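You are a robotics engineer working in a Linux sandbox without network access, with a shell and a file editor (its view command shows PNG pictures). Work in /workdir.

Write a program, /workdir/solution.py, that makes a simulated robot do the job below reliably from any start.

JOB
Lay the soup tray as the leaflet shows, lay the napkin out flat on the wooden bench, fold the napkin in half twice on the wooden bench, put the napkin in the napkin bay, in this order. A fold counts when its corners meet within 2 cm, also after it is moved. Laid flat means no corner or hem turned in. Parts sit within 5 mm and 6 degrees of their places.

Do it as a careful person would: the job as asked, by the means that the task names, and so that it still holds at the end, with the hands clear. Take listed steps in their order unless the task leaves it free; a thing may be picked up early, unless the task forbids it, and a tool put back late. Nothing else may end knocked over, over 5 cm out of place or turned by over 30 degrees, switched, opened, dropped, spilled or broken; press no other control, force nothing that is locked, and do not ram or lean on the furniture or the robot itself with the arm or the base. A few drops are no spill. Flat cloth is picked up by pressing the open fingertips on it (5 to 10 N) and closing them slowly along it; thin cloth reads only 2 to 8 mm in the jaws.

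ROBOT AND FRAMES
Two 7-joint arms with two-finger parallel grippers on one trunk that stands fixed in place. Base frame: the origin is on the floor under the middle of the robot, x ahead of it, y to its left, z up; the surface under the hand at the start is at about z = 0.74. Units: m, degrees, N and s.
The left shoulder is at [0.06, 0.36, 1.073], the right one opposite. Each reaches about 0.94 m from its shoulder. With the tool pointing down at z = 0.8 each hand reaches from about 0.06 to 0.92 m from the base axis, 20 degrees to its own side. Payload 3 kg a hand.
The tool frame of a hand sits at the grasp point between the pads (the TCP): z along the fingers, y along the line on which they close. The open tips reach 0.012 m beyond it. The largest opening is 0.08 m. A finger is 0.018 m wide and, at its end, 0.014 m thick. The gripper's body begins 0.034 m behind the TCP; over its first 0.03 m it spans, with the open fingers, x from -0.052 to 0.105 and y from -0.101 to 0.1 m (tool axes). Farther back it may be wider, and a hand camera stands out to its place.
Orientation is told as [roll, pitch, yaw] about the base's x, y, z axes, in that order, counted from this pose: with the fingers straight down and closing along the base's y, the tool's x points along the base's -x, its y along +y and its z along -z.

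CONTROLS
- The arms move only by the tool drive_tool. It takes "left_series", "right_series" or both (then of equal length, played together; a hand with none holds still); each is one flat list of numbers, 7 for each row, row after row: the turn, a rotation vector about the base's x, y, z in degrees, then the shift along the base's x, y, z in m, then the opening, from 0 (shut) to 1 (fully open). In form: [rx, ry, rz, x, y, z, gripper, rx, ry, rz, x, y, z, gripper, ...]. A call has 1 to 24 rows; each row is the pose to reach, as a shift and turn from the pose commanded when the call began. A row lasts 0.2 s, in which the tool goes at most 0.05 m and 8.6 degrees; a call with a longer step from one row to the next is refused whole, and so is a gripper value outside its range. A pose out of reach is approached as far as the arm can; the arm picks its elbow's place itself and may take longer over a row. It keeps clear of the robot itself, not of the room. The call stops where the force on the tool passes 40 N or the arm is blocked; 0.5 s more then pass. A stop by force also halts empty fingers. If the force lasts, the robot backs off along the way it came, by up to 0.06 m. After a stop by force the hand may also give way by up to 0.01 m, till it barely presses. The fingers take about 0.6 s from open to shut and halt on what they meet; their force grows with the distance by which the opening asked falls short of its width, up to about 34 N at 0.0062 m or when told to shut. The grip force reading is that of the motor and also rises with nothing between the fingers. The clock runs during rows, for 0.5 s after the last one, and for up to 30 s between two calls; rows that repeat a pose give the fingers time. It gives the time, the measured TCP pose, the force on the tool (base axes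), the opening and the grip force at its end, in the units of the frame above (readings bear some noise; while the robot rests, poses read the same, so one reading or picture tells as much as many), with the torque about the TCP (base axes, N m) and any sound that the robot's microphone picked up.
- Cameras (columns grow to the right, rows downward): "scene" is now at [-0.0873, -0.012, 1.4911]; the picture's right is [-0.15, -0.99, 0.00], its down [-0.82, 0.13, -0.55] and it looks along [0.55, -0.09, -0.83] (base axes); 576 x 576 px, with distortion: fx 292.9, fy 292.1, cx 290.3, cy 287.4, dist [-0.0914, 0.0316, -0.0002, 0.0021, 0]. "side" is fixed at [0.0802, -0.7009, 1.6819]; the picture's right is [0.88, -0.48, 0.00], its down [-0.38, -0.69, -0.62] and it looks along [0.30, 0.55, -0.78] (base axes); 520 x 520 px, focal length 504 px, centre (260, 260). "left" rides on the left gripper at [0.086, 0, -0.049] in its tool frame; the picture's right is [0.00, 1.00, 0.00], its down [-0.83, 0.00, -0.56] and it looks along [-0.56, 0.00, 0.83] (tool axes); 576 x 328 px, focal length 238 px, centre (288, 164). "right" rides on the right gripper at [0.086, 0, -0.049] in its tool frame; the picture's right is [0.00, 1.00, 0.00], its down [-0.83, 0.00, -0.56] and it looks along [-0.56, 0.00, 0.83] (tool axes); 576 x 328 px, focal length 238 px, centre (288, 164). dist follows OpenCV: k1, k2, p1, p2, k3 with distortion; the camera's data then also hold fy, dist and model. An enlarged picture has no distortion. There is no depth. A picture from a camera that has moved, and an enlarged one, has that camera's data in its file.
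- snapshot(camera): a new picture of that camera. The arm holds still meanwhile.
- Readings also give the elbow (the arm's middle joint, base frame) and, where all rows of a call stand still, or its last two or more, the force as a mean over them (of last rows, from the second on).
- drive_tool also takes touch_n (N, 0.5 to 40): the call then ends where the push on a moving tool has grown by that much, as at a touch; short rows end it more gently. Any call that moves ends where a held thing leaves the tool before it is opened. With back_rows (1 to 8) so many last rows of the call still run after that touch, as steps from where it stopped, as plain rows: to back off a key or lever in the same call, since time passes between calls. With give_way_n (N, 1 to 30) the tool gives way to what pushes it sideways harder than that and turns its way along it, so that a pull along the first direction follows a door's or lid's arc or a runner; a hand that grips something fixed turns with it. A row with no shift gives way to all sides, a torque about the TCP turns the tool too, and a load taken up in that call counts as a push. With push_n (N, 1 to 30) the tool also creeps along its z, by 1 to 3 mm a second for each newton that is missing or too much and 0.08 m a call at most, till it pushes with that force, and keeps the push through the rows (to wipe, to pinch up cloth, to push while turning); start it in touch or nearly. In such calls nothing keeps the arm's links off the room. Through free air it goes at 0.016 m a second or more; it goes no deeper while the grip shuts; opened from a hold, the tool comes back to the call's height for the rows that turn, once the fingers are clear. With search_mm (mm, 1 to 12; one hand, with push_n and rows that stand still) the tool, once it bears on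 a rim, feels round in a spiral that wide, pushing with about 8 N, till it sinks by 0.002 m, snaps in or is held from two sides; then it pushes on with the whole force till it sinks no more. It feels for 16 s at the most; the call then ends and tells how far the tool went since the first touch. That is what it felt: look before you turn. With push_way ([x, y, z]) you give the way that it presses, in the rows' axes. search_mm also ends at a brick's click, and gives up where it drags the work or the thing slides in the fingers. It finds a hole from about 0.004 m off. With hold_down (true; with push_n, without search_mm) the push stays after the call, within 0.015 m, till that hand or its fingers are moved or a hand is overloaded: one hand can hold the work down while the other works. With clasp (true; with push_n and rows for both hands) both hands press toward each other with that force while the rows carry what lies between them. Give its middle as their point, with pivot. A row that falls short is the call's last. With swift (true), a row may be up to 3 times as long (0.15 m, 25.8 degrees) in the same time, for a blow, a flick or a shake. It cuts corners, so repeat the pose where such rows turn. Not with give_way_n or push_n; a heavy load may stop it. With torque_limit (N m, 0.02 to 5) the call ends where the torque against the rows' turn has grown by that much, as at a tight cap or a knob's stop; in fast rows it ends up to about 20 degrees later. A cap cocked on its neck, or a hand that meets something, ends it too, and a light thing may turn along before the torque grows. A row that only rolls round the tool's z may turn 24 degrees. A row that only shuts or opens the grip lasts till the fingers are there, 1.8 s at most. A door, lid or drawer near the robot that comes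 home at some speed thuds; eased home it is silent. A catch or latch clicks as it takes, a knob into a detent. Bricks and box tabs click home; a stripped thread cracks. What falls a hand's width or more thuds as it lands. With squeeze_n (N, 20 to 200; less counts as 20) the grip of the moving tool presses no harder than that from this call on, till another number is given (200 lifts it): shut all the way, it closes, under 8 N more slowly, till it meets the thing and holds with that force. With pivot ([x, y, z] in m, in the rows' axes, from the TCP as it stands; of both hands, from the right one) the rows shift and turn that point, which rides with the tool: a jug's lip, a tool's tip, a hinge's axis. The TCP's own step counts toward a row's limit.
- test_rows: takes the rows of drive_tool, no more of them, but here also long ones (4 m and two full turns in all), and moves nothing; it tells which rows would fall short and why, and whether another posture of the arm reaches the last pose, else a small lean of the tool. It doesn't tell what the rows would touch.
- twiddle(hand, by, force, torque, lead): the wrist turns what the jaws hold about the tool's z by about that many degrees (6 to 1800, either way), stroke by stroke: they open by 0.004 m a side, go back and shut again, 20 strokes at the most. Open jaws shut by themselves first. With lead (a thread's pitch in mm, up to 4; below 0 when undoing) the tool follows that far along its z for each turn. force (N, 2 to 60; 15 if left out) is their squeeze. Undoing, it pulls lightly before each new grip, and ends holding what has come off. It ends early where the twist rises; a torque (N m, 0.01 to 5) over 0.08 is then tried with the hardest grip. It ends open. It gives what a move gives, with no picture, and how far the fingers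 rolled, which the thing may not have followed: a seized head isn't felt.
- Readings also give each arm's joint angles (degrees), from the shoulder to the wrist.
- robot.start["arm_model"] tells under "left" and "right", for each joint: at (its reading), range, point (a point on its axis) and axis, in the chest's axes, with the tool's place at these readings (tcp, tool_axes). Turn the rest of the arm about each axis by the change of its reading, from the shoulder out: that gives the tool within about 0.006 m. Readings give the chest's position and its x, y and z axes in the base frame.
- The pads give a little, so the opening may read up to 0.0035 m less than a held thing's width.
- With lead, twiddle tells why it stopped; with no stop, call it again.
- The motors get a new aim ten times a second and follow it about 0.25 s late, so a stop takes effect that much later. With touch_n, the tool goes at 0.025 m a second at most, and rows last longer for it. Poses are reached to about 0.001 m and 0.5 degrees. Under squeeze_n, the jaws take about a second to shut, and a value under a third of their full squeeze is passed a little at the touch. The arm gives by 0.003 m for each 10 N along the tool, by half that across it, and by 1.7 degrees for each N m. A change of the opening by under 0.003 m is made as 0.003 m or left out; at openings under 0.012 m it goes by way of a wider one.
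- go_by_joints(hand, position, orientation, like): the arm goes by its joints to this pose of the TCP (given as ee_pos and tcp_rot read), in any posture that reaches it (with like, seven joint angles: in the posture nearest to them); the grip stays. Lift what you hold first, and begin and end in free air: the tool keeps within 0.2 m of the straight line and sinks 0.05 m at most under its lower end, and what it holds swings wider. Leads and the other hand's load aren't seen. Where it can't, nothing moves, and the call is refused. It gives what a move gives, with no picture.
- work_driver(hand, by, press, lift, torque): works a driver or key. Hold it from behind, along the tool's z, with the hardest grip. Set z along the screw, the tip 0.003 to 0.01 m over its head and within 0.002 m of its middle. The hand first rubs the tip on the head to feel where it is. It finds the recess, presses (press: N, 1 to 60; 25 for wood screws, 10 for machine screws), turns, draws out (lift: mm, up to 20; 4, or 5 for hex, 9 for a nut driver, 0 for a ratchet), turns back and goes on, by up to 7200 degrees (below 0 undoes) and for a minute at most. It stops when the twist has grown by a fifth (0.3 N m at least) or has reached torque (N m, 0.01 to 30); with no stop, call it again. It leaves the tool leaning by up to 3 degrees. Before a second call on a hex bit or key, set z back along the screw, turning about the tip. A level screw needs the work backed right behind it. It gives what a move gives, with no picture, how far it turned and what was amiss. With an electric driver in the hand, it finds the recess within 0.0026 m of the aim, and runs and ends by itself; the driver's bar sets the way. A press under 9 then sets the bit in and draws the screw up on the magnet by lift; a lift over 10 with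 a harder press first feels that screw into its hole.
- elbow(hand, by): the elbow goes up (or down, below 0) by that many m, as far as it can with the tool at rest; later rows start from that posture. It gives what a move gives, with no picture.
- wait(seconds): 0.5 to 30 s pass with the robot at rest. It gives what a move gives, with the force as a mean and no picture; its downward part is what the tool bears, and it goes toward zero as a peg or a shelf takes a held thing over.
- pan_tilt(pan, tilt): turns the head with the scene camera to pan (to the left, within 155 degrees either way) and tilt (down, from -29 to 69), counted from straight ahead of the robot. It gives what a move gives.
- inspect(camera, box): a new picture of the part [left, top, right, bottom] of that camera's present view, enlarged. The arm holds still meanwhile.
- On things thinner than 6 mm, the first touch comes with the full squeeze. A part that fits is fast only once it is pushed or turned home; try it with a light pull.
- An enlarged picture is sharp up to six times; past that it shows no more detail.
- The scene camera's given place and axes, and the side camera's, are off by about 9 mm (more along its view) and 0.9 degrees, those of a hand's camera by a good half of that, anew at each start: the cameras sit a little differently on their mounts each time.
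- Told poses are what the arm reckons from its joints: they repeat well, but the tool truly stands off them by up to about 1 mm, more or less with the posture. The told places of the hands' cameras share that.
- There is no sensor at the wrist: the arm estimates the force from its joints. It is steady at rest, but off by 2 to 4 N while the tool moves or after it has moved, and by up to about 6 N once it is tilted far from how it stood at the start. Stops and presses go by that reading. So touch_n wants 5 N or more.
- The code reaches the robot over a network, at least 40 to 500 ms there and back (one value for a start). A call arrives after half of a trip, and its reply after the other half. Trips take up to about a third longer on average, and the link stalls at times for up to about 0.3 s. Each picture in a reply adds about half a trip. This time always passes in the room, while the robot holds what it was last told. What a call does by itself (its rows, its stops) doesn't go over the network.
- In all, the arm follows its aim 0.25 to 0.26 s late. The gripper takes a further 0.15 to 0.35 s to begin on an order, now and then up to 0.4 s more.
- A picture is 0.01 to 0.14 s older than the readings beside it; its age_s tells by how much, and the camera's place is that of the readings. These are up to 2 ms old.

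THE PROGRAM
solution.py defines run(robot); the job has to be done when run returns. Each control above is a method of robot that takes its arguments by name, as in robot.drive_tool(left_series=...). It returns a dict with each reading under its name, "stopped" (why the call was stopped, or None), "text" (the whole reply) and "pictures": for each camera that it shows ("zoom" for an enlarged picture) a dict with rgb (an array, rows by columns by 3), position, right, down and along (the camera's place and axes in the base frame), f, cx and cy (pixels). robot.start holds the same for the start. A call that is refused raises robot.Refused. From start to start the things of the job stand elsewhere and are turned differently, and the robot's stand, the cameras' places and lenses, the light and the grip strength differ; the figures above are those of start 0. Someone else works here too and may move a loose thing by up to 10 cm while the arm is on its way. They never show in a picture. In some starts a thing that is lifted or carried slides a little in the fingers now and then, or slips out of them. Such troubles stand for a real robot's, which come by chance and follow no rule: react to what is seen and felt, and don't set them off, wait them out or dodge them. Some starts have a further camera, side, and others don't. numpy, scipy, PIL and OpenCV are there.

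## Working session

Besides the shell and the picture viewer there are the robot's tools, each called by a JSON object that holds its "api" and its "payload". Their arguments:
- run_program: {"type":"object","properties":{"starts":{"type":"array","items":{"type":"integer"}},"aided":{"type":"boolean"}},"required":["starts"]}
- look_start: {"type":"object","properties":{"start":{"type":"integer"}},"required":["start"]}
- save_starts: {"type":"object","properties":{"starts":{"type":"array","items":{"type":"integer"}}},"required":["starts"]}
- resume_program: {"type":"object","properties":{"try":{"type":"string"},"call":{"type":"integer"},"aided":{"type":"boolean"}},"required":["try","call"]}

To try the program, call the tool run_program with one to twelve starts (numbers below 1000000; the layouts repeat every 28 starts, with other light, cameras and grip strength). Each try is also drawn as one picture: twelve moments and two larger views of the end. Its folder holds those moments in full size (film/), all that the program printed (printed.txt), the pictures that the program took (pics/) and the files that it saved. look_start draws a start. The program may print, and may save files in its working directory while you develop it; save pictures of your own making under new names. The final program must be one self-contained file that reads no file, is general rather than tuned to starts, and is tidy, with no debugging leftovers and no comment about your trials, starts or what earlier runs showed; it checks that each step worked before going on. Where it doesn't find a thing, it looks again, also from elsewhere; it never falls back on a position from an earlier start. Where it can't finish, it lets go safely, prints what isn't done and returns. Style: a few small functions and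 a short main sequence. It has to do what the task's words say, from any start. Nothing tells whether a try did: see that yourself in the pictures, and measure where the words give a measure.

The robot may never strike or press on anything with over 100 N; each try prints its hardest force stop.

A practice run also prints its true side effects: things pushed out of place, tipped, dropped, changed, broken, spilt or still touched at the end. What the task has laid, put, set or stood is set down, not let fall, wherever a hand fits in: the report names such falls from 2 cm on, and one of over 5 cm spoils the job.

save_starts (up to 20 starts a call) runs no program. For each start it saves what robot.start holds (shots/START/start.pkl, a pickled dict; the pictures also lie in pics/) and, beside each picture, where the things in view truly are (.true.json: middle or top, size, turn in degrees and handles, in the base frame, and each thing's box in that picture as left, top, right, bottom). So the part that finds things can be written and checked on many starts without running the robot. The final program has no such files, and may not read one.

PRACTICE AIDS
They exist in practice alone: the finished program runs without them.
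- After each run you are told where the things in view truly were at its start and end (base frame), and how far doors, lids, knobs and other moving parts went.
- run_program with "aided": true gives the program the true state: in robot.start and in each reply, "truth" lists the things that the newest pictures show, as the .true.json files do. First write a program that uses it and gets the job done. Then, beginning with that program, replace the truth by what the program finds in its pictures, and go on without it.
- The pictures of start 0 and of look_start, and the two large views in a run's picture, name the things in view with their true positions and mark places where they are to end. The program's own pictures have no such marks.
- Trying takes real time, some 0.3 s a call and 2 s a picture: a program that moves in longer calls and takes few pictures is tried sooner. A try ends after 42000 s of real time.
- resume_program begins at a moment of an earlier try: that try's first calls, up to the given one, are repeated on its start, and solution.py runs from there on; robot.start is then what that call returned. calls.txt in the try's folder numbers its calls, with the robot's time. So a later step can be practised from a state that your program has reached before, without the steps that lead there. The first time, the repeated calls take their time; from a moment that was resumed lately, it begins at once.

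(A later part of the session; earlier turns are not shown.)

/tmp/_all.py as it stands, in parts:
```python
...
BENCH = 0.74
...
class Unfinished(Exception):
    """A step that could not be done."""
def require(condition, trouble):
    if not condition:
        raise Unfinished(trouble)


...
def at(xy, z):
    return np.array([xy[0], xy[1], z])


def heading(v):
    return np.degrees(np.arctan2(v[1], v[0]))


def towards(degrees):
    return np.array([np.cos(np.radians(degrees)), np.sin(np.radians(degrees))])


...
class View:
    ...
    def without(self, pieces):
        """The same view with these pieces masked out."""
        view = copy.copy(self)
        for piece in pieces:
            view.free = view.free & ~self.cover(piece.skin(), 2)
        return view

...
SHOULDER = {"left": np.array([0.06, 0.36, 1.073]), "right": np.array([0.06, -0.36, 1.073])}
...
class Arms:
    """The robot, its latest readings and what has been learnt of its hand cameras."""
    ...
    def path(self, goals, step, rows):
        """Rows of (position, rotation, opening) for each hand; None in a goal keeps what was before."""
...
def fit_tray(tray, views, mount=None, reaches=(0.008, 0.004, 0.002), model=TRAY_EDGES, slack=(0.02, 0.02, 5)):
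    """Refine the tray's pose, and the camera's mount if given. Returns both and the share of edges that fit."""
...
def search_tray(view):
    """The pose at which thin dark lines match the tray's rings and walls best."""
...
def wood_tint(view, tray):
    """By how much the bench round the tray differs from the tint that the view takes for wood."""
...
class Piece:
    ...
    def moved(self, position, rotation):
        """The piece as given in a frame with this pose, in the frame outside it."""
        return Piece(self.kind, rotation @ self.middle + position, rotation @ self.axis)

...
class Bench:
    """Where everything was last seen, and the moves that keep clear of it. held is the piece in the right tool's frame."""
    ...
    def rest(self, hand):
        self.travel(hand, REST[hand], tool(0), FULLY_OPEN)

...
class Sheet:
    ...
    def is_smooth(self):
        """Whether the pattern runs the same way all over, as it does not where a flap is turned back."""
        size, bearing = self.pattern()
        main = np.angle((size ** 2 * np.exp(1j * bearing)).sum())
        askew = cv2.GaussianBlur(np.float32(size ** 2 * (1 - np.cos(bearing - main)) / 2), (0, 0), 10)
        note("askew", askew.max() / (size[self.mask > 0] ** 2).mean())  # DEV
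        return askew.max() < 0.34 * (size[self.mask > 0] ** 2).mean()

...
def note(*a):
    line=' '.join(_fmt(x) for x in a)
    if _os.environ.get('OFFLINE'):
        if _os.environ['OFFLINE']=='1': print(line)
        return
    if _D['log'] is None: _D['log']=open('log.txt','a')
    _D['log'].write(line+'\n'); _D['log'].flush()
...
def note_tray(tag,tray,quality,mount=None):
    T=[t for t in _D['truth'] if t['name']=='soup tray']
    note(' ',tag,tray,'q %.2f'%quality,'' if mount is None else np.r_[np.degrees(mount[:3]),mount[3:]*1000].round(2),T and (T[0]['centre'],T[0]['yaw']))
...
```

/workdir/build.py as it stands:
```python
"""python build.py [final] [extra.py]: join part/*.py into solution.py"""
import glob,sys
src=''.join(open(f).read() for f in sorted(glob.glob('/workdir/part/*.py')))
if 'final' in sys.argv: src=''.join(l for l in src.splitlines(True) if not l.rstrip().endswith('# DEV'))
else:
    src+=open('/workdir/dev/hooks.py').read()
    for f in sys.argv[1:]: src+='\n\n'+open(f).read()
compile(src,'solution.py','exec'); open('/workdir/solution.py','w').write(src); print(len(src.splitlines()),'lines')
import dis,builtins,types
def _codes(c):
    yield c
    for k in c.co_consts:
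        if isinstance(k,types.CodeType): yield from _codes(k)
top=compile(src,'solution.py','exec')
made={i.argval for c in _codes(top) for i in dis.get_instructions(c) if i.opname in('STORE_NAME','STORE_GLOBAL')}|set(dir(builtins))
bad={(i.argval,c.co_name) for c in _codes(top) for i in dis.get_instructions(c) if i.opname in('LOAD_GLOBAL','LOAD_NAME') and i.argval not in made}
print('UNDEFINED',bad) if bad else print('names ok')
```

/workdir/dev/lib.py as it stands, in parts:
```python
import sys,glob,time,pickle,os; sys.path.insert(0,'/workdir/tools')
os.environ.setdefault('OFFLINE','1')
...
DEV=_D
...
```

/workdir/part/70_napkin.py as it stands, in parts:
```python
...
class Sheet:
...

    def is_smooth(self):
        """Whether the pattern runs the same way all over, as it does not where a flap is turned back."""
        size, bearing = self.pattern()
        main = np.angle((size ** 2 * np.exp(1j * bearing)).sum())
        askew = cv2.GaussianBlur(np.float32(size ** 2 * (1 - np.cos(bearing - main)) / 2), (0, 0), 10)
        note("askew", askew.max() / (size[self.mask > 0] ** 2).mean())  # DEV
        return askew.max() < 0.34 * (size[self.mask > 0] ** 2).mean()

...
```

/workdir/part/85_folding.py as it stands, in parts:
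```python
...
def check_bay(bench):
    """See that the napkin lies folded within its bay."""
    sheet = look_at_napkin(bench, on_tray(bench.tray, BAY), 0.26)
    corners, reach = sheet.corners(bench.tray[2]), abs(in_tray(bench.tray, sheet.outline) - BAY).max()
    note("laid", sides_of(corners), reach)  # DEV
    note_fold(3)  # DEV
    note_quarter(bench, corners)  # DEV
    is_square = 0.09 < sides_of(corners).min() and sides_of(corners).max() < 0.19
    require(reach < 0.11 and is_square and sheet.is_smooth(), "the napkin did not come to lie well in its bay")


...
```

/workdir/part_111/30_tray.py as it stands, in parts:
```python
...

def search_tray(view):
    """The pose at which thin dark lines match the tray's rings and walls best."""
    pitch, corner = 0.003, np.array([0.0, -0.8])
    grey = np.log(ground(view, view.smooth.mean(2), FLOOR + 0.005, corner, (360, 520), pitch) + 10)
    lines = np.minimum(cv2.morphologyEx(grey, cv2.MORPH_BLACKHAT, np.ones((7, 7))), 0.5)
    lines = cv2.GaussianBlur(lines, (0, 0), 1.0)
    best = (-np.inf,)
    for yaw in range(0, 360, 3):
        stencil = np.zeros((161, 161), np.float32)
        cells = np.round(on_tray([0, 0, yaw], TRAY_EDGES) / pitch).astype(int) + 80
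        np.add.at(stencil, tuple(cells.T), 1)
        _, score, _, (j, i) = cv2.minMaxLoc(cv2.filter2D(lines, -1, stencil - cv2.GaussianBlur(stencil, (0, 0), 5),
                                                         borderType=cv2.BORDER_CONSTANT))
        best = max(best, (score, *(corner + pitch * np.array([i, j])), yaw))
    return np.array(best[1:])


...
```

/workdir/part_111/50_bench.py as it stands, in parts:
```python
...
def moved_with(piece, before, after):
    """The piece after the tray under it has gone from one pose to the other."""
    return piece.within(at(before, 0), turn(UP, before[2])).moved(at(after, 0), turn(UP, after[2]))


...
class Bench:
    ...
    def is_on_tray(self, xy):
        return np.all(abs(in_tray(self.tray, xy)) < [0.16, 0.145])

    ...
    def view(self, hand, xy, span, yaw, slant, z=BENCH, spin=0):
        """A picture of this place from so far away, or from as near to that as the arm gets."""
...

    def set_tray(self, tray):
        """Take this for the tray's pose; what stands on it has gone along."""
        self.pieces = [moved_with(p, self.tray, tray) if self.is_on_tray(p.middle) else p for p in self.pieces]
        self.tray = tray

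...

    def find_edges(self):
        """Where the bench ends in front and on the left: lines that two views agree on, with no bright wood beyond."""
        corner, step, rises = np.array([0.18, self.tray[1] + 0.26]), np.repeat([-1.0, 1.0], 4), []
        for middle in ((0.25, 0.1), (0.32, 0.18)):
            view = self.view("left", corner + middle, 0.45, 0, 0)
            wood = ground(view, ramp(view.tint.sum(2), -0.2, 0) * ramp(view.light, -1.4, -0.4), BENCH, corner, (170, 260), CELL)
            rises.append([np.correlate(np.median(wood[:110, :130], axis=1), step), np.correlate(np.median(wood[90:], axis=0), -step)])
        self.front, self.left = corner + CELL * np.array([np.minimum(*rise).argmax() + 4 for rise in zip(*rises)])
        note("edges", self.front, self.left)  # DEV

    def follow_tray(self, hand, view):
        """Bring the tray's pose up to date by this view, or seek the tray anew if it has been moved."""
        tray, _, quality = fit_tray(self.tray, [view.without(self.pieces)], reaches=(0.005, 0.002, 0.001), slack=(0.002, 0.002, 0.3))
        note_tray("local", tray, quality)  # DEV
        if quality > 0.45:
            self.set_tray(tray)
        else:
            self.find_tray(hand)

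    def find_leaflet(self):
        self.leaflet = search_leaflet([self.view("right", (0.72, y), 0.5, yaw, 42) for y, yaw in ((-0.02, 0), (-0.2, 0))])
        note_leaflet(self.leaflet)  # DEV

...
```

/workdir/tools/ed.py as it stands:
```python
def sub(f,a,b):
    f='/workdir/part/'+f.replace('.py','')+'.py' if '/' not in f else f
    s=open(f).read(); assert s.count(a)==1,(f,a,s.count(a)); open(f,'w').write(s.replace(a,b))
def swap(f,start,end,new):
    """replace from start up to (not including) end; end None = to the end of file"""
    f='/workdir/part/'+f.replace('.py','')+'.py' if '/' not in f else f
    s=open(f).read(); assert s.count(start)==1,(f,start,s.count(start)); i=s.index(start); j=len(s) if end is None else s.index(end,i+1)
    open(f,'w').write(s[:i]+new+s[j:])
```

```bash
cd /workdir; cat part/10_basics* part/20_views* part/25_arms*; cat dev/full_run.py dev/hooks.py
```

```text
"""Lay the soup tray, then spread the napkin, fold it twice and put it in the napkin bay."""
import contextlib
import copy
import itertools

import cv2
import numpy as np
from scipy.ndimage import gaussian_filter1d, map_coordinates, maximum_filter1d, uniform_filter1d
from scipy.optimize import least_squares
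from scipy.spatial.transform import Rotation as Rot

BENCH = 0.74
UP = np.array([0.0, 0.0, 1.0])
DOWN = np.diag([-1.0, 1.0, -1.0])
HANDS = ("left", "right")


class Unfinished(Exception):
    """A step that could not be done."""


def require(condition, trouble):
    if not condition:
        raise Unfinished(trouble)


# ---------------------------------------------------------------- geometry

def unit(v):
    return v / (np.linalg.norm(v, axis=-1, keepdims=True) + 1e-12)


def at(xy, z):
    return np.array([xy[0], xy[1], z])


def heading(v):
    return np.degrees(np.arctan2(v[1], v[0]))


def towards(degrees):
    return np.array([np.cos(np.radians(degrees)), np.sin(np.radians(degrees))])


def turn(axis, degrees):
    return Rot.from_rotvec(unit(np.asarray(axis, float)) * degrees, degrees=True).as_matrix()


def angle(a, b):
    return np.degrees(np.arccos(np.clip(unit(a) @ unit(b), -1, 1)))


def swing(a, b):
    """The smallest rotation that takes direction a to direction b."""
    axis = np.cross(a, b)
    return turn(axis if np.linalg.norm(axis) > 1e-9 else np.cross(a, [0.6, 0.8, 0.01]), angle(a, b))


def tool(yaw, pitch=0.0):
    """Fingers down, the camera towards yaw + 180; pitch raises the camera's side."""
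    return turn(UP, yaw) @ turn([0, 1, 0], pitch) @ DOWN


def distance(a, b):
    return np.linalg.norm(np.subtract(a[:2], b[:2]))


def ramp(values, low, high):
    return np.clip((values - low) / (high - low), 0, 1)


# ---------------------------------------------------------------- pictures

class View:
    """A picture and its camera; mount is the camera's offset (turn, shift) in its own axes.

    tint holds log(red / green) and log(green / blue) less those of the bench's wood, light the log brightness.
    """

    def __init__(self, picture, mount=np.zeros(6), wood=(0.22, 0.35)):
        self.picture = picture
        self.rgb = picture["rgb"].astype(np.float32)
        self.smooth = cv2.GaussianBlur(self.rgb, (0, 0), 0.7)
        self.told = Rot.from_matrix([picture[k] for k in ("right", "down", "along")]).as_matrix()
        self.free = np.ones(self.rgb.shape[:2], np.uint8)
        logs = np.log(cv2.GaussianBlur(self.rgb, (0, 0), 1.0) + 6)
        self.tint = logs[..., :2] - logs[..., 1:] - wood
        self.light = logs.mean(2) - np.percentile(logs.mean(2), 70)
        self.remount(mount)

    def remount(self, mount):
        self.eye = self.picture["position"] + mount[3:] @ self.told
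        self.axes = Rot.from_rotvec(-mount[:3]).as_matrix() @ self.told

    def project(self, points):
        q = (points - self.eye) @ self.axes.T
        return q[..., :2] / np.maximum(q[..., 2:], 1e-3) * self.picture["f"] + [self.picture["cx"], self.picture["cy"]]

    def sample(self, image, pixels):
        """The image's values at these pixels, zero outside the picture."""
        flat = (pixels - 0.5).astype(np.float32).reshape(-1, pixels.shape[-2] if pixels.ndim > 2 else 1, 2)
        return cv2.remap(image, flat, None, cv2.INTER_LINEAR).reshape(pixels.shape[:-1] + image.shape[2:])

    def sees(self, points):
        return self.sample(self.free, self.project(points)) > 0

    def cover(self, points, grow=0):
        """The pixels within the points' hull, grown by so many pixels."""
        mask = np.zeros_like(self.free)
        points = points[(points - self.eye) @ self.axes[2] > 0.015]
        if len(points):
            hull = cv2.convexHull(np.int32(np.clip(self.project(points), -4000, 4000)))
            cv2.fillConvexPoly(mask, hull, 1)
            if grow:
                cv2.polylines(mask, [hull], True, 1, 2 * grow)
        return mask

    def without(self, pieces):
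        """The same view with these pieces masked out."""
        view = copy.copy(self)
        for piece in pieces:
            view.free = view.free & ~self.cover(piece.skin(), 2)
        return view

    def scale(self, points):
        """Pixels for each metre at these points."""
        return self.picture["f"] / np.maximum((points - self.eye) @ self.axes[2], 0.02)


class Edges:
    """Where a model's edges show in a view, sought along their normals within reach (m)."""

    def __init__(self, view, points, tangents, outward, reach, contrast):
        pixels = view.project(points)
        along = unit(view.project(points + 1e-4 * tangents) - pixels)
        normal = along[:, ::-1] * [1, -1]
        normal *= np.sign(((view.project(points + 1e-4 * outward) - pixels) * normal).sum(1) + 1e-12)[:, None]
        span = max(1.5, reach * np.median(view.scale(points)))
        steps = np.linspace(-span, span, 2 * int(min(3 * span, 24)) + 1)
        line = pixels[:, None] + steps[:, None] * normal[:, None]
        gap = max(0.8, span / 12) * normal[:, None]
        step = contrast(view.sample(view.smooth, line - gap), view.sample(view.smooth, line + gap))
        best = np.clip((step * (1 - 0.4 * (steps / span) ** 2)).argmax(1), 1, len(steps) - 2)
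        before, peak, after = (step[np.arange(len(best)), best + k] for k in (-1, 0, 1))
        summit = np.clip((after - before) / (2 * np.maximum(2 * peak - before - after, 1e-6)), -1, 1)
        self.view, self.normal = view, normal
        self.found = pixels + (steps[best] + summit * (steps[1] - steps[0]))[:, None] * normal
        self.shown = view.sample(view.free, line[:, [0, -1]]).all(1)
        self.weight = np.clip(peak, 0, 1) * self.shown

    def misses(self, points):
        """How far, in pixels, the points lie from the edges that were found."""
        return ((self.view.project(points) - self.found) * self.normal).sum(1)


def darker_inside(inner, outer):
    return (outer - inner).sum(-1) / 45


def much_darker_inside(inner, outer):
    return np.log((outer.sum(-1) + 25) / (inner.sum(-1) + 25)) / 0.3


def any_change(inner, outer):
    change = np.log((outer + 50) / (inner + 50))
    light = change.mean(-1, keepdims=True)
    return np.sqrt((light[..., 0] / 0.1) ** 2 + (((change - light) / 0.04) ** 2).sum(-1))


# ---------------------------------------------------------------- the arms

SHOULDER = {"left": np.array([0.06, 0.36, 1.073]), "right": np.array([0.06, -0.36, 1.073])}
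LENS, SIGHT = np.array([0.086, 0.0, -0.049]), unit(np.array([-0.56, 0.0, 0.83]))
FULLY_OPEN = 0.08


def box(low, high, pitch=0.012):
    return np.array(list(itertools.product(*(np.linspace(a, b, int((b - a) / pitch) + 2) for a, b in zip(low, high)))))


BODY = np.vstack([box((-0.021, -0.102, -0.036), (0.021, 0.102, -0.035)), box((-0.02, -0.1, -0.105), (0.02, 0.1, -0.06), 0.04),
                  box((-0.053, -0.017, -0.08), (-0.03, 0.017, -0.035), 0.02), box((0.07, -0.016, -0.07), (0.104, 0.016, -0.042), 0.02),
                  box((-0.045, -0.045, -0.15), (0.045, 0.045, -0.11), 0.05), box((-0.08, -0.08, -0.24), (0.08, 0.08, -0.17), 0.08)])
FINGER = np.vstack([box((-0.009, 0, -0.008), (0.009, 0.014, 0.012), 0.007), box((-0.01, 0.008, -0.035), (0.01, 0.026, -0.024), 0.01)])


def fingers(opening):
    return [(FINGER + [0, opening / 2, 0]) * [1, side, 1] for side in (-1, 1)]


def hand_points(opening):
    return np.vstack([BODY, *fingers(opening)])


def wrist_points(hand, position, rotation):
    """The underside of the wrist's housing, which stands out to the side of the forearm."""
    wrist = position - 0.207 * rotation[:, 2]
    across = unit(np.cross(UP, wrist - SHOULDER[hand]))
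    return wrist + box((0.05, -0.13, 0.06), (0.19, 0.13, 0.06), 0.03) @ np.array([np.cross(across, rotation[:, 2]), across, -UP])


def yaw_and_lean(hand, position, rotation):
    """The tool's yaw, taken within the range of the arm's last joint, that range's middle, and the tool's lean."""
    lean = swing(-UP, rotation[:, 2])
    middle = heading(position - 0.2 * rotation[:, 2] - SHOULDER[hand]) + (45 if hand == "right" else -45)
    yaw = middle + (heading(-(lean.T @ rotation)[:, 0]) - middle + 180) % 360 - 180
    return yaw, middle, Rot.from_matrix(lean).as_rotvec()


def stretch(hand, position, rotation):
    """How near the elbow is to fully bent or fully straight: 0 is easy, from 1 on the pose is out of reach."""
    wrist = position - 0.207 * rotation[:, 2] - SHOULDER[hand]
    along = wrist @ rotation[:, 2]
    span = np.hypot(along, np.linalg.norm(wrist - along * rotation[:, 2]) - 0.088)
    return max(0, (0.29 - span) / 0.06, (span - 0.64) / 0.065)


def strain(hand, position, rotation):
    """The same for the elbow and the last joint together."""
    yaw, middle, _ = yaw_and_lean(hand, position, rotation)
    return max(stretch(hand, position, rotation), (abs(yaw - middle) - 100) / 45)


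def eased(hand, position, rotation):
    """The pose, leant towards or away from the shoulder as far as it takes to bring it well within reach."""
    across = np.cross(UP, position - SHOULDER[hand])
    for lean in sorted(range(-40, 41, 2), key=abs):
        if stretch(hand, position, turn(across, lean) @ rotation) < 0.75:
            return position, turn(across, lean) @ rotation
    return position, rotation


def between(hand, start, end, shares):
    """Poses on the way from start to end, turning the way round that the last joint allows."""
    (yaw0, _, lean0), (yaw1, _, lean1) = yaw_and_lean(hand, *start[:2]), yaw_and_lean(hand, *end[:2])
    return [(start[0] + s * (end[0] - start[0]),
             Rot.from_rotvec(lean0 + s * (lean1 - lean0)).as_matrix() @ tool(yaw0 + s * (yaw1 - yaw0))) for s in shares]


def viewpoint(target, span, yaw, slant, spin=0):
    """The tool's pose from which its camera looks at target, slant degrees off straight down and turned about its sight by spin."""
    rotation = turn(at(towards(yaw + 90), 0), -slant) @ tool(yaw + spin, 34)
    return target - rotation @ (span * SIGHT + LENS), rotation


def as_rows(origin, way):
    """The numbers for drive_tool that lead from the origin's pose through these (position, rotation, opening)."""
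    return [float(value) for position, rotation, opening in way for value in (
        *Rot.from_matrix(rotation @ origin[1].T).as_rotvec(degrees=True), *(position - origin[0]), np.clip(opening / FULLY_OPEN, 0, 1))]


class Arms:
    """The robot, its latest readings and what has been learnt of its hand cameras."""

    def __init__(self, robot):
        self.robot, self.state, self.misses = robot, dict(robot.start), 0
        self.opening = {hand: FULLY_OPEN for hand in HANDS}
        self.mount = {hand: np.zeros(6) for hand in HANDS}
        self.wood = {hand: np.array([0.22, 0.35]) for hand in HANDS}

    def pose(self, hand):
        rotation = Rot.from_euler("xyz", self.state[hand + "_tcp_rot"], degrees=True).as_matrix() @ DOWN
        return np.array(self.state[hand + "_ee_pos"]), rotation

    def width(self, hand):
        return self.state[hand + "_gripper_width"]

    def path(self, goals, step, rows):
        """Rows of (position, rotation, opening) for each hand; None in a goal keeps what was before."""
        now = {hand: (*self.pose(hand), self.opening[hand]) for hand in goals[0]}
        path = {hand: [] for hand in now}
        for goal in goals:
            ends = {hand: tuple(a if b is None else b for a, b in itertools.zip_longest(now[hand], goal[hand])) for hand in now}
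            count = rows
            for hand in now:
                sweep = [Rot.from_matrix(r) for _, r in between(hand, now[hand], ends[hand], np.linspace(0, 1, 7))]
                degrees = 6 * max(np.degrees((a.inv() * b).magnitude()) for a, b in zip(sweep, sweep[1:]))
                count = max(count, int(degrees / 8) + 1, int(np.linalg.norm(ends[hand][0] - now[hand][0]) / step) + 1)
            shares = np.arange(1, count + 1) / count
            for hand in now:
                openings = now[hand][2] + shares * (ends[hand][2] - now[hand][2])
                path[hand] += [(*p, o) for p, o in zip(between(hand, now[hand], ends[hand], shares), openings)]
            now = ends
        return path

    def go(self, *goals, step=0.045, rows=1, hold=0, **options):
        """Drive through the goals, each {hand: (position, rotation, opening)}. Returns why it stopped, or None."""
        path = {hand: way + way[-1:] * hold for hand, way in self.path(goals, step, rows).items()}
        origin = {hand: self.pose(hand) for hand in path}
        for first in range(0, len(next(iter(path.values()))), 24):
            series = {}
            for hand, way in path.items():
                part = way[first:first + 24]
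                series[hand + "_series"] = as_rows(origin[hand], part)
                origin[hand], self.opening[hand] = part[-1][:2], part[-1][2]
            self.state.update(self.robot.drive_tool(**series, **options))
            note_move(self, path, origin, options)  # DEV
            if self.state["stopped"]:
                return self.state["stopped"]
            if "push_n" not in options and not all(self.is_at(hand, *origin[hand]) for hand in path):
                return "fell short"
        return None

    def shut(self, hands):
        """Shut the fingers till they grip with their full force."""
        for _ in range(4):
            if not self.go({hand: (None, None, 0.0) for hand in hands}, hold=2) and all(
                    self.state[hand + "_grip_force"] > 15 for hand in hands):
                return

    def is_at(self, hand, position, rotation):
        here, turned = self.pose(hand)
        return np.linalg.norm(here - position) < 0.008 and Rot.from_matrix(turned @ rotation.T).magnitude() < 0.06

    def repose(self, hand, position, rotation):
        """Go by the joints, through free air, into the arm's natural posture for this pose."""
        yaw, middle, _ = yaw_and_lean(hand, position, rotation)
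        side = 1 if hand == "right" else -1
        like = [side * (middle - side * 45), 10, 0, 125, 0, 45, side * (middle - yaw) - 45]
        try:
            self.state.update(self.robot.go_by_joints(
                hand=hand, position=position.tolist(), like=[float(joint) for joint in like],
                orientation=Rot.from_matrix(rotation @ DOWN).as_euler("xyz", degrees=True).tolist()))
            note("repose", hand, position, self.state[hand + "_joint angles"])  # DEV
        except self.robot.Refused:
            note("repose refused", hand, position)  # DEV
            return False
        return self.is_at(hand, position, rotation)

    def look(self, hand, part=None):
        """A picture by this hand's camera, or an enlarged part of one, with its own fingers masked out."""
        reply = self.robot.snapshot(camera=hand) if part is None else self.robot.inspect(camera=hand, box=part)
        view = View(reply["pictures"][hand if part is None else "zoom"], self.mount[hand], self.wood[hand])
        position, rotation = self.pose(hand)
        for finger in fingers(self.width(hand)):
            view.free &= ~view.cover(finger @ rotation.T + position, 7)
        note_view(self, hand, reply, view)  # DEV
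        return view
def start_no(robot):
    return _STARTS.get(tuple(float(x) for x in np.round(robot.start['left_ee_pos'],3)),0)
_run,_stand,_look,_put=run,stand_clear,look_at_napkin,put_in_bay
def look_at_napkin(bench,xy,span=0.42):
    sheet=_look(bench,xy,span)
    if span<0.35 and sheet.share<0.35:
        p=sheet.view.project(np.c_[sheet.outline,np.full(len(sheet.outline),BENCH+.005)]); a,b=p.min(0)-12,p.max(0)+12
        with contextlib.suppress(Exception): bench.arms.look('left',[int(max(a[0],0)),int(max(a[1],0)),int(min(b[0],576)),int(min(b[1],328))]); note('  zoom',_D['n'])
    return sheet
def stand_clear(bench):
    note('JOB END t=%d'%_D['sim'])
    try:
        while _D['sim']<_D['limit']-330 and bench.pieces and not bench.held and bench.left:
            serve_napkin(bench); note('DONE t=%d'%_D['sim'])
    except Unfinished as trouble: note('UNFINISHED',trouble)
    _stand(bench)
def run(robot):
    _D['watch']=True; _D['limit']=2300; s=start_no(robot); _D['snaps']=('in bay',); _D['c']=s
    note('start',s)
    robot.pan_tilt(pan=10,tilt=52)
    try: _run(robot); note('END')
    except Exception:
        import traceback; note('CRASH',traceback.format_exc())
_STARTS={(0.496, 0.175, 1.02): 0, (0.518, 0.177, 1.041): 1, (0.601, 0.231, 1.052): 2, (0.539, 0.196, 1.068): 3, (0.577, 0.224, 1.039): 4, (0.5, 0.152, 0.999): 5, (0.602, 0.341, 1.073): 6, (0.406, 0.056, 1.067): 7, (0.508, 0.179, 1.046): 8, (0.632, 0.28, 1.065): 9, (0.546, 0.287, 1.076): 10, (0.437, 0.278, 1.038): 11, (0.613, 0.281, 1.048): 12, (0.541, 0.272, 1.045): 13, (0.594, 0.186, 0.999): 14, (0.601, 0.212, 1.014): 15, (0.477, 0.274, 1.029): 16, (0.605, 0.242, 1.035): 17, (0.596, 0.336, 0.978): 18, (0.629, 0.187, 1.016): 19, (0.54, 0.174, 1.031): 20, (0.581, 0.255, 1.047): 21, (0.65, 0.253, 1.061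): 22, (0.619, 0.213, 0.978): 23, (0.637, 0.162, 1.003): 24, (0.577, 0.165, 1.036): 25, (0.564, 0.221, 0.999): 26, (0.492, 0.18, 1.069): 27}


# ---- dev hooks
import time as _time, pickle as _pickle, os as _os
np.set_printoptions(suppress=True, precision=4, linewidth=200)
_KIND={'straw bowl stand':'stand','clay soup bowl':'bowl','soup bowl lid':'lid','sauce dish':'dish','cork coaster':'coaster','red clay tumbler':'tumbler','salt shaker':'shaker'}
_D={'log':None,'truth':[],'n':0,'t0':_time.time(),'sim':0,'calls':0}
def _fmt(x):
    if isinstance(x,(float,np.floating)): return '%.4g'%x
    if isinstance(x,(tuple,list)): return '('+' '.join(_fmt(y) for y in x)+')'
    if isinstance(x,np.ndarray): return '['+' '.join(_fmt(y) for y in np.round(x.astype(float),4).ravel())+']'
    return str(x)
def note(*a):
    line=' '.join(_fmt(x) for x in a)
    if _os.environ.get('OFFLINE'):
        if _os.environ['OFFLINE']=='1': print(line)
        return
    if _D['log'] is None: _D['log']=open('log.txt','a')
    _D['log'].write(line+'\n'); _D['log'].flush()
def note_move(arms,path,origin,options):
    s=arms.state; _D['sim']=s['time_s']
    note('  go t=%.1f r=%d'%(s['time_s'],_time.time()-_D['t0']),s['stopped'] or '',options or '',*[(h[0],np.array(s[h+'_ee_pos']),np.array(s[h+'_tcp_rot']),'err',round(1000*np.linalg.norm(s[h+'_ee_pos']-origin[h][0]),1),np.array(s[h+'_contact_force']),s[h+'_gripper_width'],s[h+'_grip_force']) for h in path])
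def note_view(arms,hand,reply,view):
    _D['n']+=1; _D['truth']=reply.get('truth') or []
    note('  view',_D['n'],hand,np.array(arms.state[hand+'_joint angles']))
    pic=dict(view.picture); pic['rgb']=cv2.imencode('.png',pic['rgb'])[1]
    pic.update(tcp=arms.pose(hand),width=arms.width(hand),mount=arms.mount[hand],wood=arms.wood[hand],truth=_D['truth'],hand=hand)
    _pickle.dump(pic,open('view%03d.pkl'%_D['n'],'wb'))
def _true(piece):
    T=[t for t in _D['truth'] if _KIND.get(t['name'])==piece.kind]
    if not T: return ''
    t=min(T,key=lambda t:distance(t['centre'],piece.middle))
    return 'true err %s tilt %s'%(_fmt(((piece.middle-t['centre'])*1000).round(1)),t['tilt'])
def note_piece(tag,piece,before=None):
    note(' ',tag,piece.kind,piece.middle,'tilt %.1f m %.2f c %.2f'%(piece.tilt(),piece.match,getattr(piece,'colour',-1)),'' if before is None else ('moved',((piece.middle-before.middle)*1000).round(1)),_true(piece))
def note_tray(tag,tray,quality,mount=None):
    T=[t for t in _D['truth'] if t['name']=='soup tray']
    note(' ',tag,tray,'q %.2f'%quality,'' if mount is None else np.r_[np.degrees(mount[:3]),mount[3:]*1000].round(2),T and (T[0]['centre'],T[0]['yaw']))
def note_leaflet(L):
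    T=[t for t in _D['truth'] if 'leaflet' in t['name']]
    note('  leaflet',L,T and L-np.r_[T[0]['centre'][:2]-.0965*towards(T[0]['yaw']+90),T[0]['yaw']+90])
def note_held(arms,held,seen):
    s=seen.within(*arms.pose('right')); T=[t for t in _D['truth'] if _KIND.get(t['name'])==held.kind]
    p,R=arms.pose('right')
    tr=T and ((min((np.array(t['centre']) for t in T),key=lambda c:distance(c,seen.middle))-p)@R-held.middle)*1000
    note('  held',held.kind,'seen-model',((s.middle-held.middle)*1000).round(1),'turn %.1f m %.2f'%(angle(s.axis,held.axis),seen.match),'true-model',tr if len(T)==0 else tr.round(1))
def _nap():
    T=[t for t in _D['truth'] if t['name']=='napkin']
    if not T: return 'napkin unseen'
    K=np.array(T[0]['own_corners']); _D['K']=K
    d=[int(round(1000*np.linalg.norm(K[i]-K[j]))) for i,j in ((0,1),(1,2),(2,3),(3,0),(0,2),(1,3))]
    return 'NAP open %.2f top %.3f d %s K %s'%(T[0]['lies_open'],T[0]['top_z'],d,(K*1000).round().astype(int).tolist())
def note_sheet(sheet):
    note(' sheet v%d share %.3f whole %d'%(_D['n'],sheet.share,sheet.whole),sheet.middle,_nap())
def note_cloth(arms,tag):
    if not _D.get('watch'): return note(' ',tag,[arms.width(h) for h in HANDS])
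    r=arms.robot.snapshot(camera='scene'); _D['truth']=r.get('truth') or []
    note(' ',tag,[arms.width(h) for h in HANDS],_nap())
def _snap(arms,tag,cams):
    _D['k']=_D.get('k',0)+1
    for c in cams:
        r=arms.robot.snapshot(camera=c); cv2.imwrite('s%03d_%s_%s.jpg'%(_D['k'],tag.replace(' ','_'),c[0]),r['pictures'][c]['rgb'][...,::-1])
def _off(hold):
    K=_D['K']; out=[]
    for h,c in hold.corners().items():
        k=K[np.argsort(np.linalg.norm(K[:,:2]-c,axis=1))[:2]]
        out.append([(int(1000*(q[:2]-c)@towards(hold.way)),int(1000*(q[:2]-c)@towards(hold.line)),int(1000*(q[2]-BENCH))) for q in k if distance(q,c)<0.1])
    return out
def note_snap(arms,tag,end=None,cams=HANDS):
    if _D.get('watch') and tag in _D.get('snaps',()): _snap(arms,tag,cams)
    if tag in ('low','down') and tag not in _D.get('snaps',()): return
    note_cloth(arms,tag)
    if end is not None and 'K' in _D and _D.get('watch'): note('  OFF',_off(end))
def note_corners(hold,corners):
    _nap(); K=_D.get('K')
    note('  corners',*[None if c is None else ('moved',((c-e)*1000).round(0),'err',None if K is None else ((c-K[np.linalg.norm(K[:,:2]-c,axis=1).argmin(),:2])*1000).round(0)) for c,e in zip(corners,hold.corners().values())])
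def note_fold(n):
    note('STAGE',n,'t=%d'%_D['sim'],_nap())
def note_strip(bench,end):
    if not _D.get('watch'): return
    arms=bench.arms
    arms.go({h:(at(arms.pose(h)[0],BENCH+0.06),) for h in HANDS})
    arms.go(end.wider(-0.025).astride(0.07),hold=1)
    for h in HANDS: bench.look(h)
    note('STRIPVIEWS',_D['n']-1,_D['n'],str(end),_nap())
def note_quarter(bench,corners):
    if not _D.get('watch') or 'K' not in _D: return
    c=corners[np.linalg.norm(corners-np.median(_D['K'],0)[:2],axis=1).argmin()]
    with contextlib.suppress(Unfinished):
        v=bench.view('left',c,0.2,30 if c[1]<-0.05 else 0,5); p=v.project(np.array([at(c+0.07*towards(a),FLOOR+.01) for a in range(0,360,45)]))
        bench.arms.look('left',[int(x) for x in np.clip([p.min(0),p.max(0)],0,(576,328)).ravel()]); note('  cornerzoom',_D['n'],_nap())
def enough_lays():
    _D['flats']=_D.get('flats',0)+1; note('FLAT',_D['flats'])
    return _D['flats']>=_D.get('want',1) or _D['sim']>_D.get('limit',1e9)-130

def note_step(bench,name):
    note('STEP',name,'t=%d'%_D['sim'])
    if name.startswith('lay the tray'): _pickle.dump(dict(tray=bench.tray,leaflet=bench.leaflet,front=bench.front,left=bench.left,mount=bench.arms.mount,wood=bench.arms.wood),open('bench.pkl','wb'))
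def note_ears(corners,gaps):
    _nap(); K=_D.get('K')
    note('EARS v%d'%_D['n'],[(round(1000*g,1),None if K is None else int(1000*np.linalg.norm(K[:,:2]-c,axis=1).min())) for c,g in zip(corners,gaps)])
def note_ear(view,xy,tip,gap,out):
    _nap(); K=_D.get('K'); e=view.eye-at(xy,BENCH); s=''
    if K is not None:
        j=np.linalg.norm(K[:,:2]-xy,axis=1).argmin()
        s='K%d z%.0f in%.0f across%.0f short%.0f'%(j,1000*(K[j,2]-BENCH),1000*(tip-K[j,:2])@out,1000*np.cross(out,tip-K[j,:2]),303-500*sum(np.linalg.norm(K[j]-K[(j+i)%4]) for i in (1,3)))
    note('EAR v%d gap %.1f out%.0f'%(_D['n'],1000*gap,np.degrees(np.arctan2(e[:2]@out,e[2]))),s,'vs quad',((tip-xy)*1000).round(0))
```

```bash
cd /workdir; cp -r part part_113; cat > /tmp/e1.py <<'EOF'
import sys; sys.path.insert(0,'/workdir/tools')
from ed import *
sub('70_napkin','return askew.max() < 0.34 * (size[self.mask > 0] ** 2).mean()','return askew.max() < limit * (size[self.mask > 0] ** 2).mean()')
sub('70_napkin','def is_smooth(self):','def is_smooth(self, limit=0.39):')
sub('85_folding','require(reach < 0.11 and is_square and sheet.is_smooth(), ','require(reach < 0.11 and is_square and sheet.is_smooth(0.65), ')
sub('30_tray','''def search_tray(view):
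    """The pose at which thin dark lines match the tray's rings and walls best."""''','''def search_tray(view, before=None):
    """The pose at which thin dark lines match the tray's rings and walls best, if need be near a pose that it had before."""''')
sub('30_tray','''    best = (-np.inf,)
    for yaw in range(0, 360, 3):
''','''    best, yaws, allowed = (-np.inf,), range(0, 360, 3), None
    if before is not None:
        places = corner + pitch * np.dstack(np.indices(lines.shape))
        yaws, allowed = before[2] + np.arange(-45, 46, 3), np.uint8(np.linalg.norm(places - before[:2], axis=2) < 0.15)
    for yaw in yaws:
''')
sub('30_tray','''        _, score, _, (j, i) = cv2.minMaxLoc(cv2.filter2D(lines, -1, stencil - cv2.GaussianBlur(stencil, (0, 0), 5),
                                                         borderType=cv2.BORDER_CONSTANT))
''','''        match = cv2.filter2D(lines, -1, stencil - cv2.GaussianBlur(stencil, (0, 0), 5), borderType=cv2.BORDER_CONSTANT)
        _, score, _, (j, i) = cv2.minMaxLoc(match, allowed)
''')
s=open('/workdir/part/50_bench.py').read()
a=s.index('    def set_tray(self, tray):'); b=s.index('    def find_edges(self):')
s=s[:a]+'''    def pieces_at(self, tray):
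        """The pieces as they stand if the tray has this pose; what stands on it has gone along."""
        return [moved_with(p, self.tray, tray) if self.is_on_tray(p.middle) else p for p in self.pieces]

    def sightings(self, hand, before=None):
        """Look for the tray from one place after another. Yields each likely pose with three views of it."""
        side = 1 if hand == "right" else -1
        for xy in ((0.45, -0.05), (0.45, -0.25), (0.45, 0.1), (0.38, -0.1)):
            overview = self.view(hand, xy, 0.48, 0, 0)
            guesses = [search_tray(overview, before)] + ([] if before is None else [before])
            tray, _, quality = max((fit_tray(guess, [overview.without(self.pieces_at(guess))]) for guess in guesses), key=lambda fit: fit[2])
            note("tray searched", tray, quality)  # DEV
            if quality > 0.3:
                yaw = heading(at(tray, 0) - SHOULDER[hand])
                yield tray, [overview] + [self.view(hand, tray[:2] + 0.09 * towards(yaw + side * off), span, yaw + side * a, slant)
                                          for off, span, a, slant in ((150, 0.34, 60, 15), (180, 0.26, -90, 20))]
        raise Unfinished("the tray was not found")

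    def find_tray(self, hand):
        """Find the empty tray, and by it this camera's true place on its mount and the colour of the bench's wood."""
        arms = self.arms
        for tray, views in self.sightings(hand):
            tray, mount, quality = fit_tray(tray, views, arms.mount[hand], (0.014, 0.01, 0.006, 0.003, 0.002))
            note_tray("tray", tray, quality, mount)  # DEV
            if quality > 0.5:
                self.tray, arms.mount[hand], arms.wood[hand] = tray, mount, arms.wood[hand] + wood_tint(views[0], tray)
                return

    def match_tray(self, guess, views):
        """Take over the tray's pose as these views show it near the guess, if they show it there."""
        views = [view.without(self.pieces_at(guess)) for view in views]
        narrow = fit_tray(guess, views, reaches=(0.002, 0.001), slack=(0.001, 0.001, 0.3))
        wide = fit_tray(guess, views, reaches=(0.005, 0.002, 0.001), slack=(0.002, 0.002, 0.3))
        tray, _, quality = wide if wide[2] > narrow[2] + 0.08 else narrow
        note_tray("local" + "W" * (wide[2] > narrow[2] + 0.08), tray, quality)  # DEV
        if quality > 0.45:
            self.tray, self.pieces = tray, self.pieces_at(tray)
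        return quality > 0.45

    def follow_tray(self, hand, view):
        """Bring the tray's pose up to date by this view, or seek the tray anew if it has been moved."""
        if not self.match_tray(self.tray, [view]):
            for guess, views in self.sightings(hand, self.tray):
                if self.match_tray(guess, views) or self.match_tray(self.tray, views):
                    return

'''+s[b:]
a=s.index('    def follow_tray(self, hand, view):', s.index('    def find_edges(self):')); b=s.index('    def find_leaflet(self):')
s=s[:a]+s[b:]
open('/workdir/part/50_bench.py','w').write(s)
EOF
python /tmp/e1.py; grep -n "set_tray" part/* dev/*.py | head; cat dev/t83.py dev/t84.py | head -80
```

```text
import sys,re,glob,numpy as np
cal=[];loc=[]
for d in sorted(glob.glob('/workdir/runs/*_start*/log.txt')):
    if int(d.split('/')[-2][:3])<int(sys.argv[1]): continue
    k=0;n=0
    for l in open(d,errors='ignore'):
        if m:=re.match(r'  view (\d+)',l): n=int(m[1])
        if m:=re.match(r'  (tray|local) \[(\S+) (\S+) (\S+)\] q (\S+) .*\(\((\S+) (\S+) \S+\) (\S+)\)',l):
            x,y,a,q,X,Y,A=map(float,m.groups()[1:]); e=(1000*np.hypot(x-X,y-Y),abs((a-A+180)%360-180),q,d.split('/')[-2].replace('_start','_'),n)
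            if m[1]=='tray': k+=1; cal.append((*e,k))
            else: loc.append(e)
c=[e for e in cal if e[5]<=2]
print('initial',len(c),'q pct',np.percentile([e[2] for e in c],[1,5,25,50]).round(2),'err pct',np.percentile([e[0] for e in c],[50,90,99]).round(1))
for e in c:
    if e[0]>2.5 or e[1]>1.1 or e[2]<0.66: print('  %.1f %.1f q%.2f %s v%d #%d'%e)
print('local',len(loc),'q pct',np.percentile([e[2] for e in loc],[1,5,25,50]).round(2),'err pct',np.percentile([e[0] for e in loc],[50,90,99]).round(1))
print(' '.join('[%.1f %.1f q%.2f %s v%d]'%e for e in loc if (e[0]>2.8 or e[1]>1.3)))
"""harness for follow_tray: list of (run, view, true tray, previous estimate)"""
import sys,re; exec(open('/workdir/dev/lib.py').read())
def cases(runs):
    out=[]
    for r in runs:
      for d in sorted(glob.glob('/workdir/runs/%s_start*/log.txt'%r)):
        n=0; prev=None; mode=0
        for l in open(d,errors='ignore'):
            if m:=re.match(r'  view (\d+) (\w+)',l): n=int(m[1]); hand=m[2]
            if m:=re.match(r'  (tray|local) \[(\S+) (\S+) (\S+)\] q (\S+) .*\(\((\S+) (\S+) \S+\) (\S+)\)',l):
                x,y,a,q,X,Y,A=map(float,m.groups()[1:])
                if m[1]=='local' and os.path.exists(os.path.dirname(d)+'/view%03d.pkl'%n): out.append((d.split('/')[-2],n,np.array([X,Y,a+(A-a+180)%360-180]),prev,np.array([x,y,a]),q,hand))
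                prev=np.array([x,y,a])
    return out
def masked(run,n):
    v=getview(run,n)
    P=[Piece(KIND[t['name']],np.array(t['centre'])) for t in DEV['truth'] if t['name'] in KIND]
    return v.without(P),P
def err(t,T): return 1000*max(distance(on_tray(t,r[:2]),on_tray(T,r[:2])) for r in RINGS.values())
```

```bash
cd /workdir; cat > /tmp/e2.py <<'EOF'
import sys; sys.path.insert(0,'/workdir/tools')
from ed import *
sub('50_bench','''                yaw = heading(at(tray, 0) - SHOULDER[hand])
                yield tray, [overview] + [self.view(hand, tray[:2] + 0.09 * towards(yaw + side * off), span, yaw + side * a, slant)
''','''                yaw, z = heading(at(tray, 0) - SHOULDER[hand]), BENCH + 0.06 * bool(self.pieces)
                yield tray, [overview] + [self.view(hand, tray[:2] + 0.09 * towards(yaw + side * off), span, yaw + side * a, slant, z)
''')
EOF
python /tmp/e2.py; cat > dev/cal_run.py <<'EOF'
def run(robot):
    bench=Bench(Arms(robot))
    try:
        bench.rest("right"); bench.find_tray("left"); bench.rest("left"); bench.find_tray("right")
        bench.follow_tray("right", bench.view("right", bench.tray, 0.36, heading(at(bench.tray, 0) - SHOULDER["right"]), 10))
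        bench.tray=bench.tray+[0.05,-0.06,12]
        bench.follow_tray("right", bench.view("right", bench.tray, 0.36, heading(at(bench.tray, 0) - SHOULDER["right"]), 10))
    except Exception:
        import traceback; note('CRASH',traceback.format_exc())
EOF
python build.py dev/cal_run.py
```

```text
2309 lines
names ok
```

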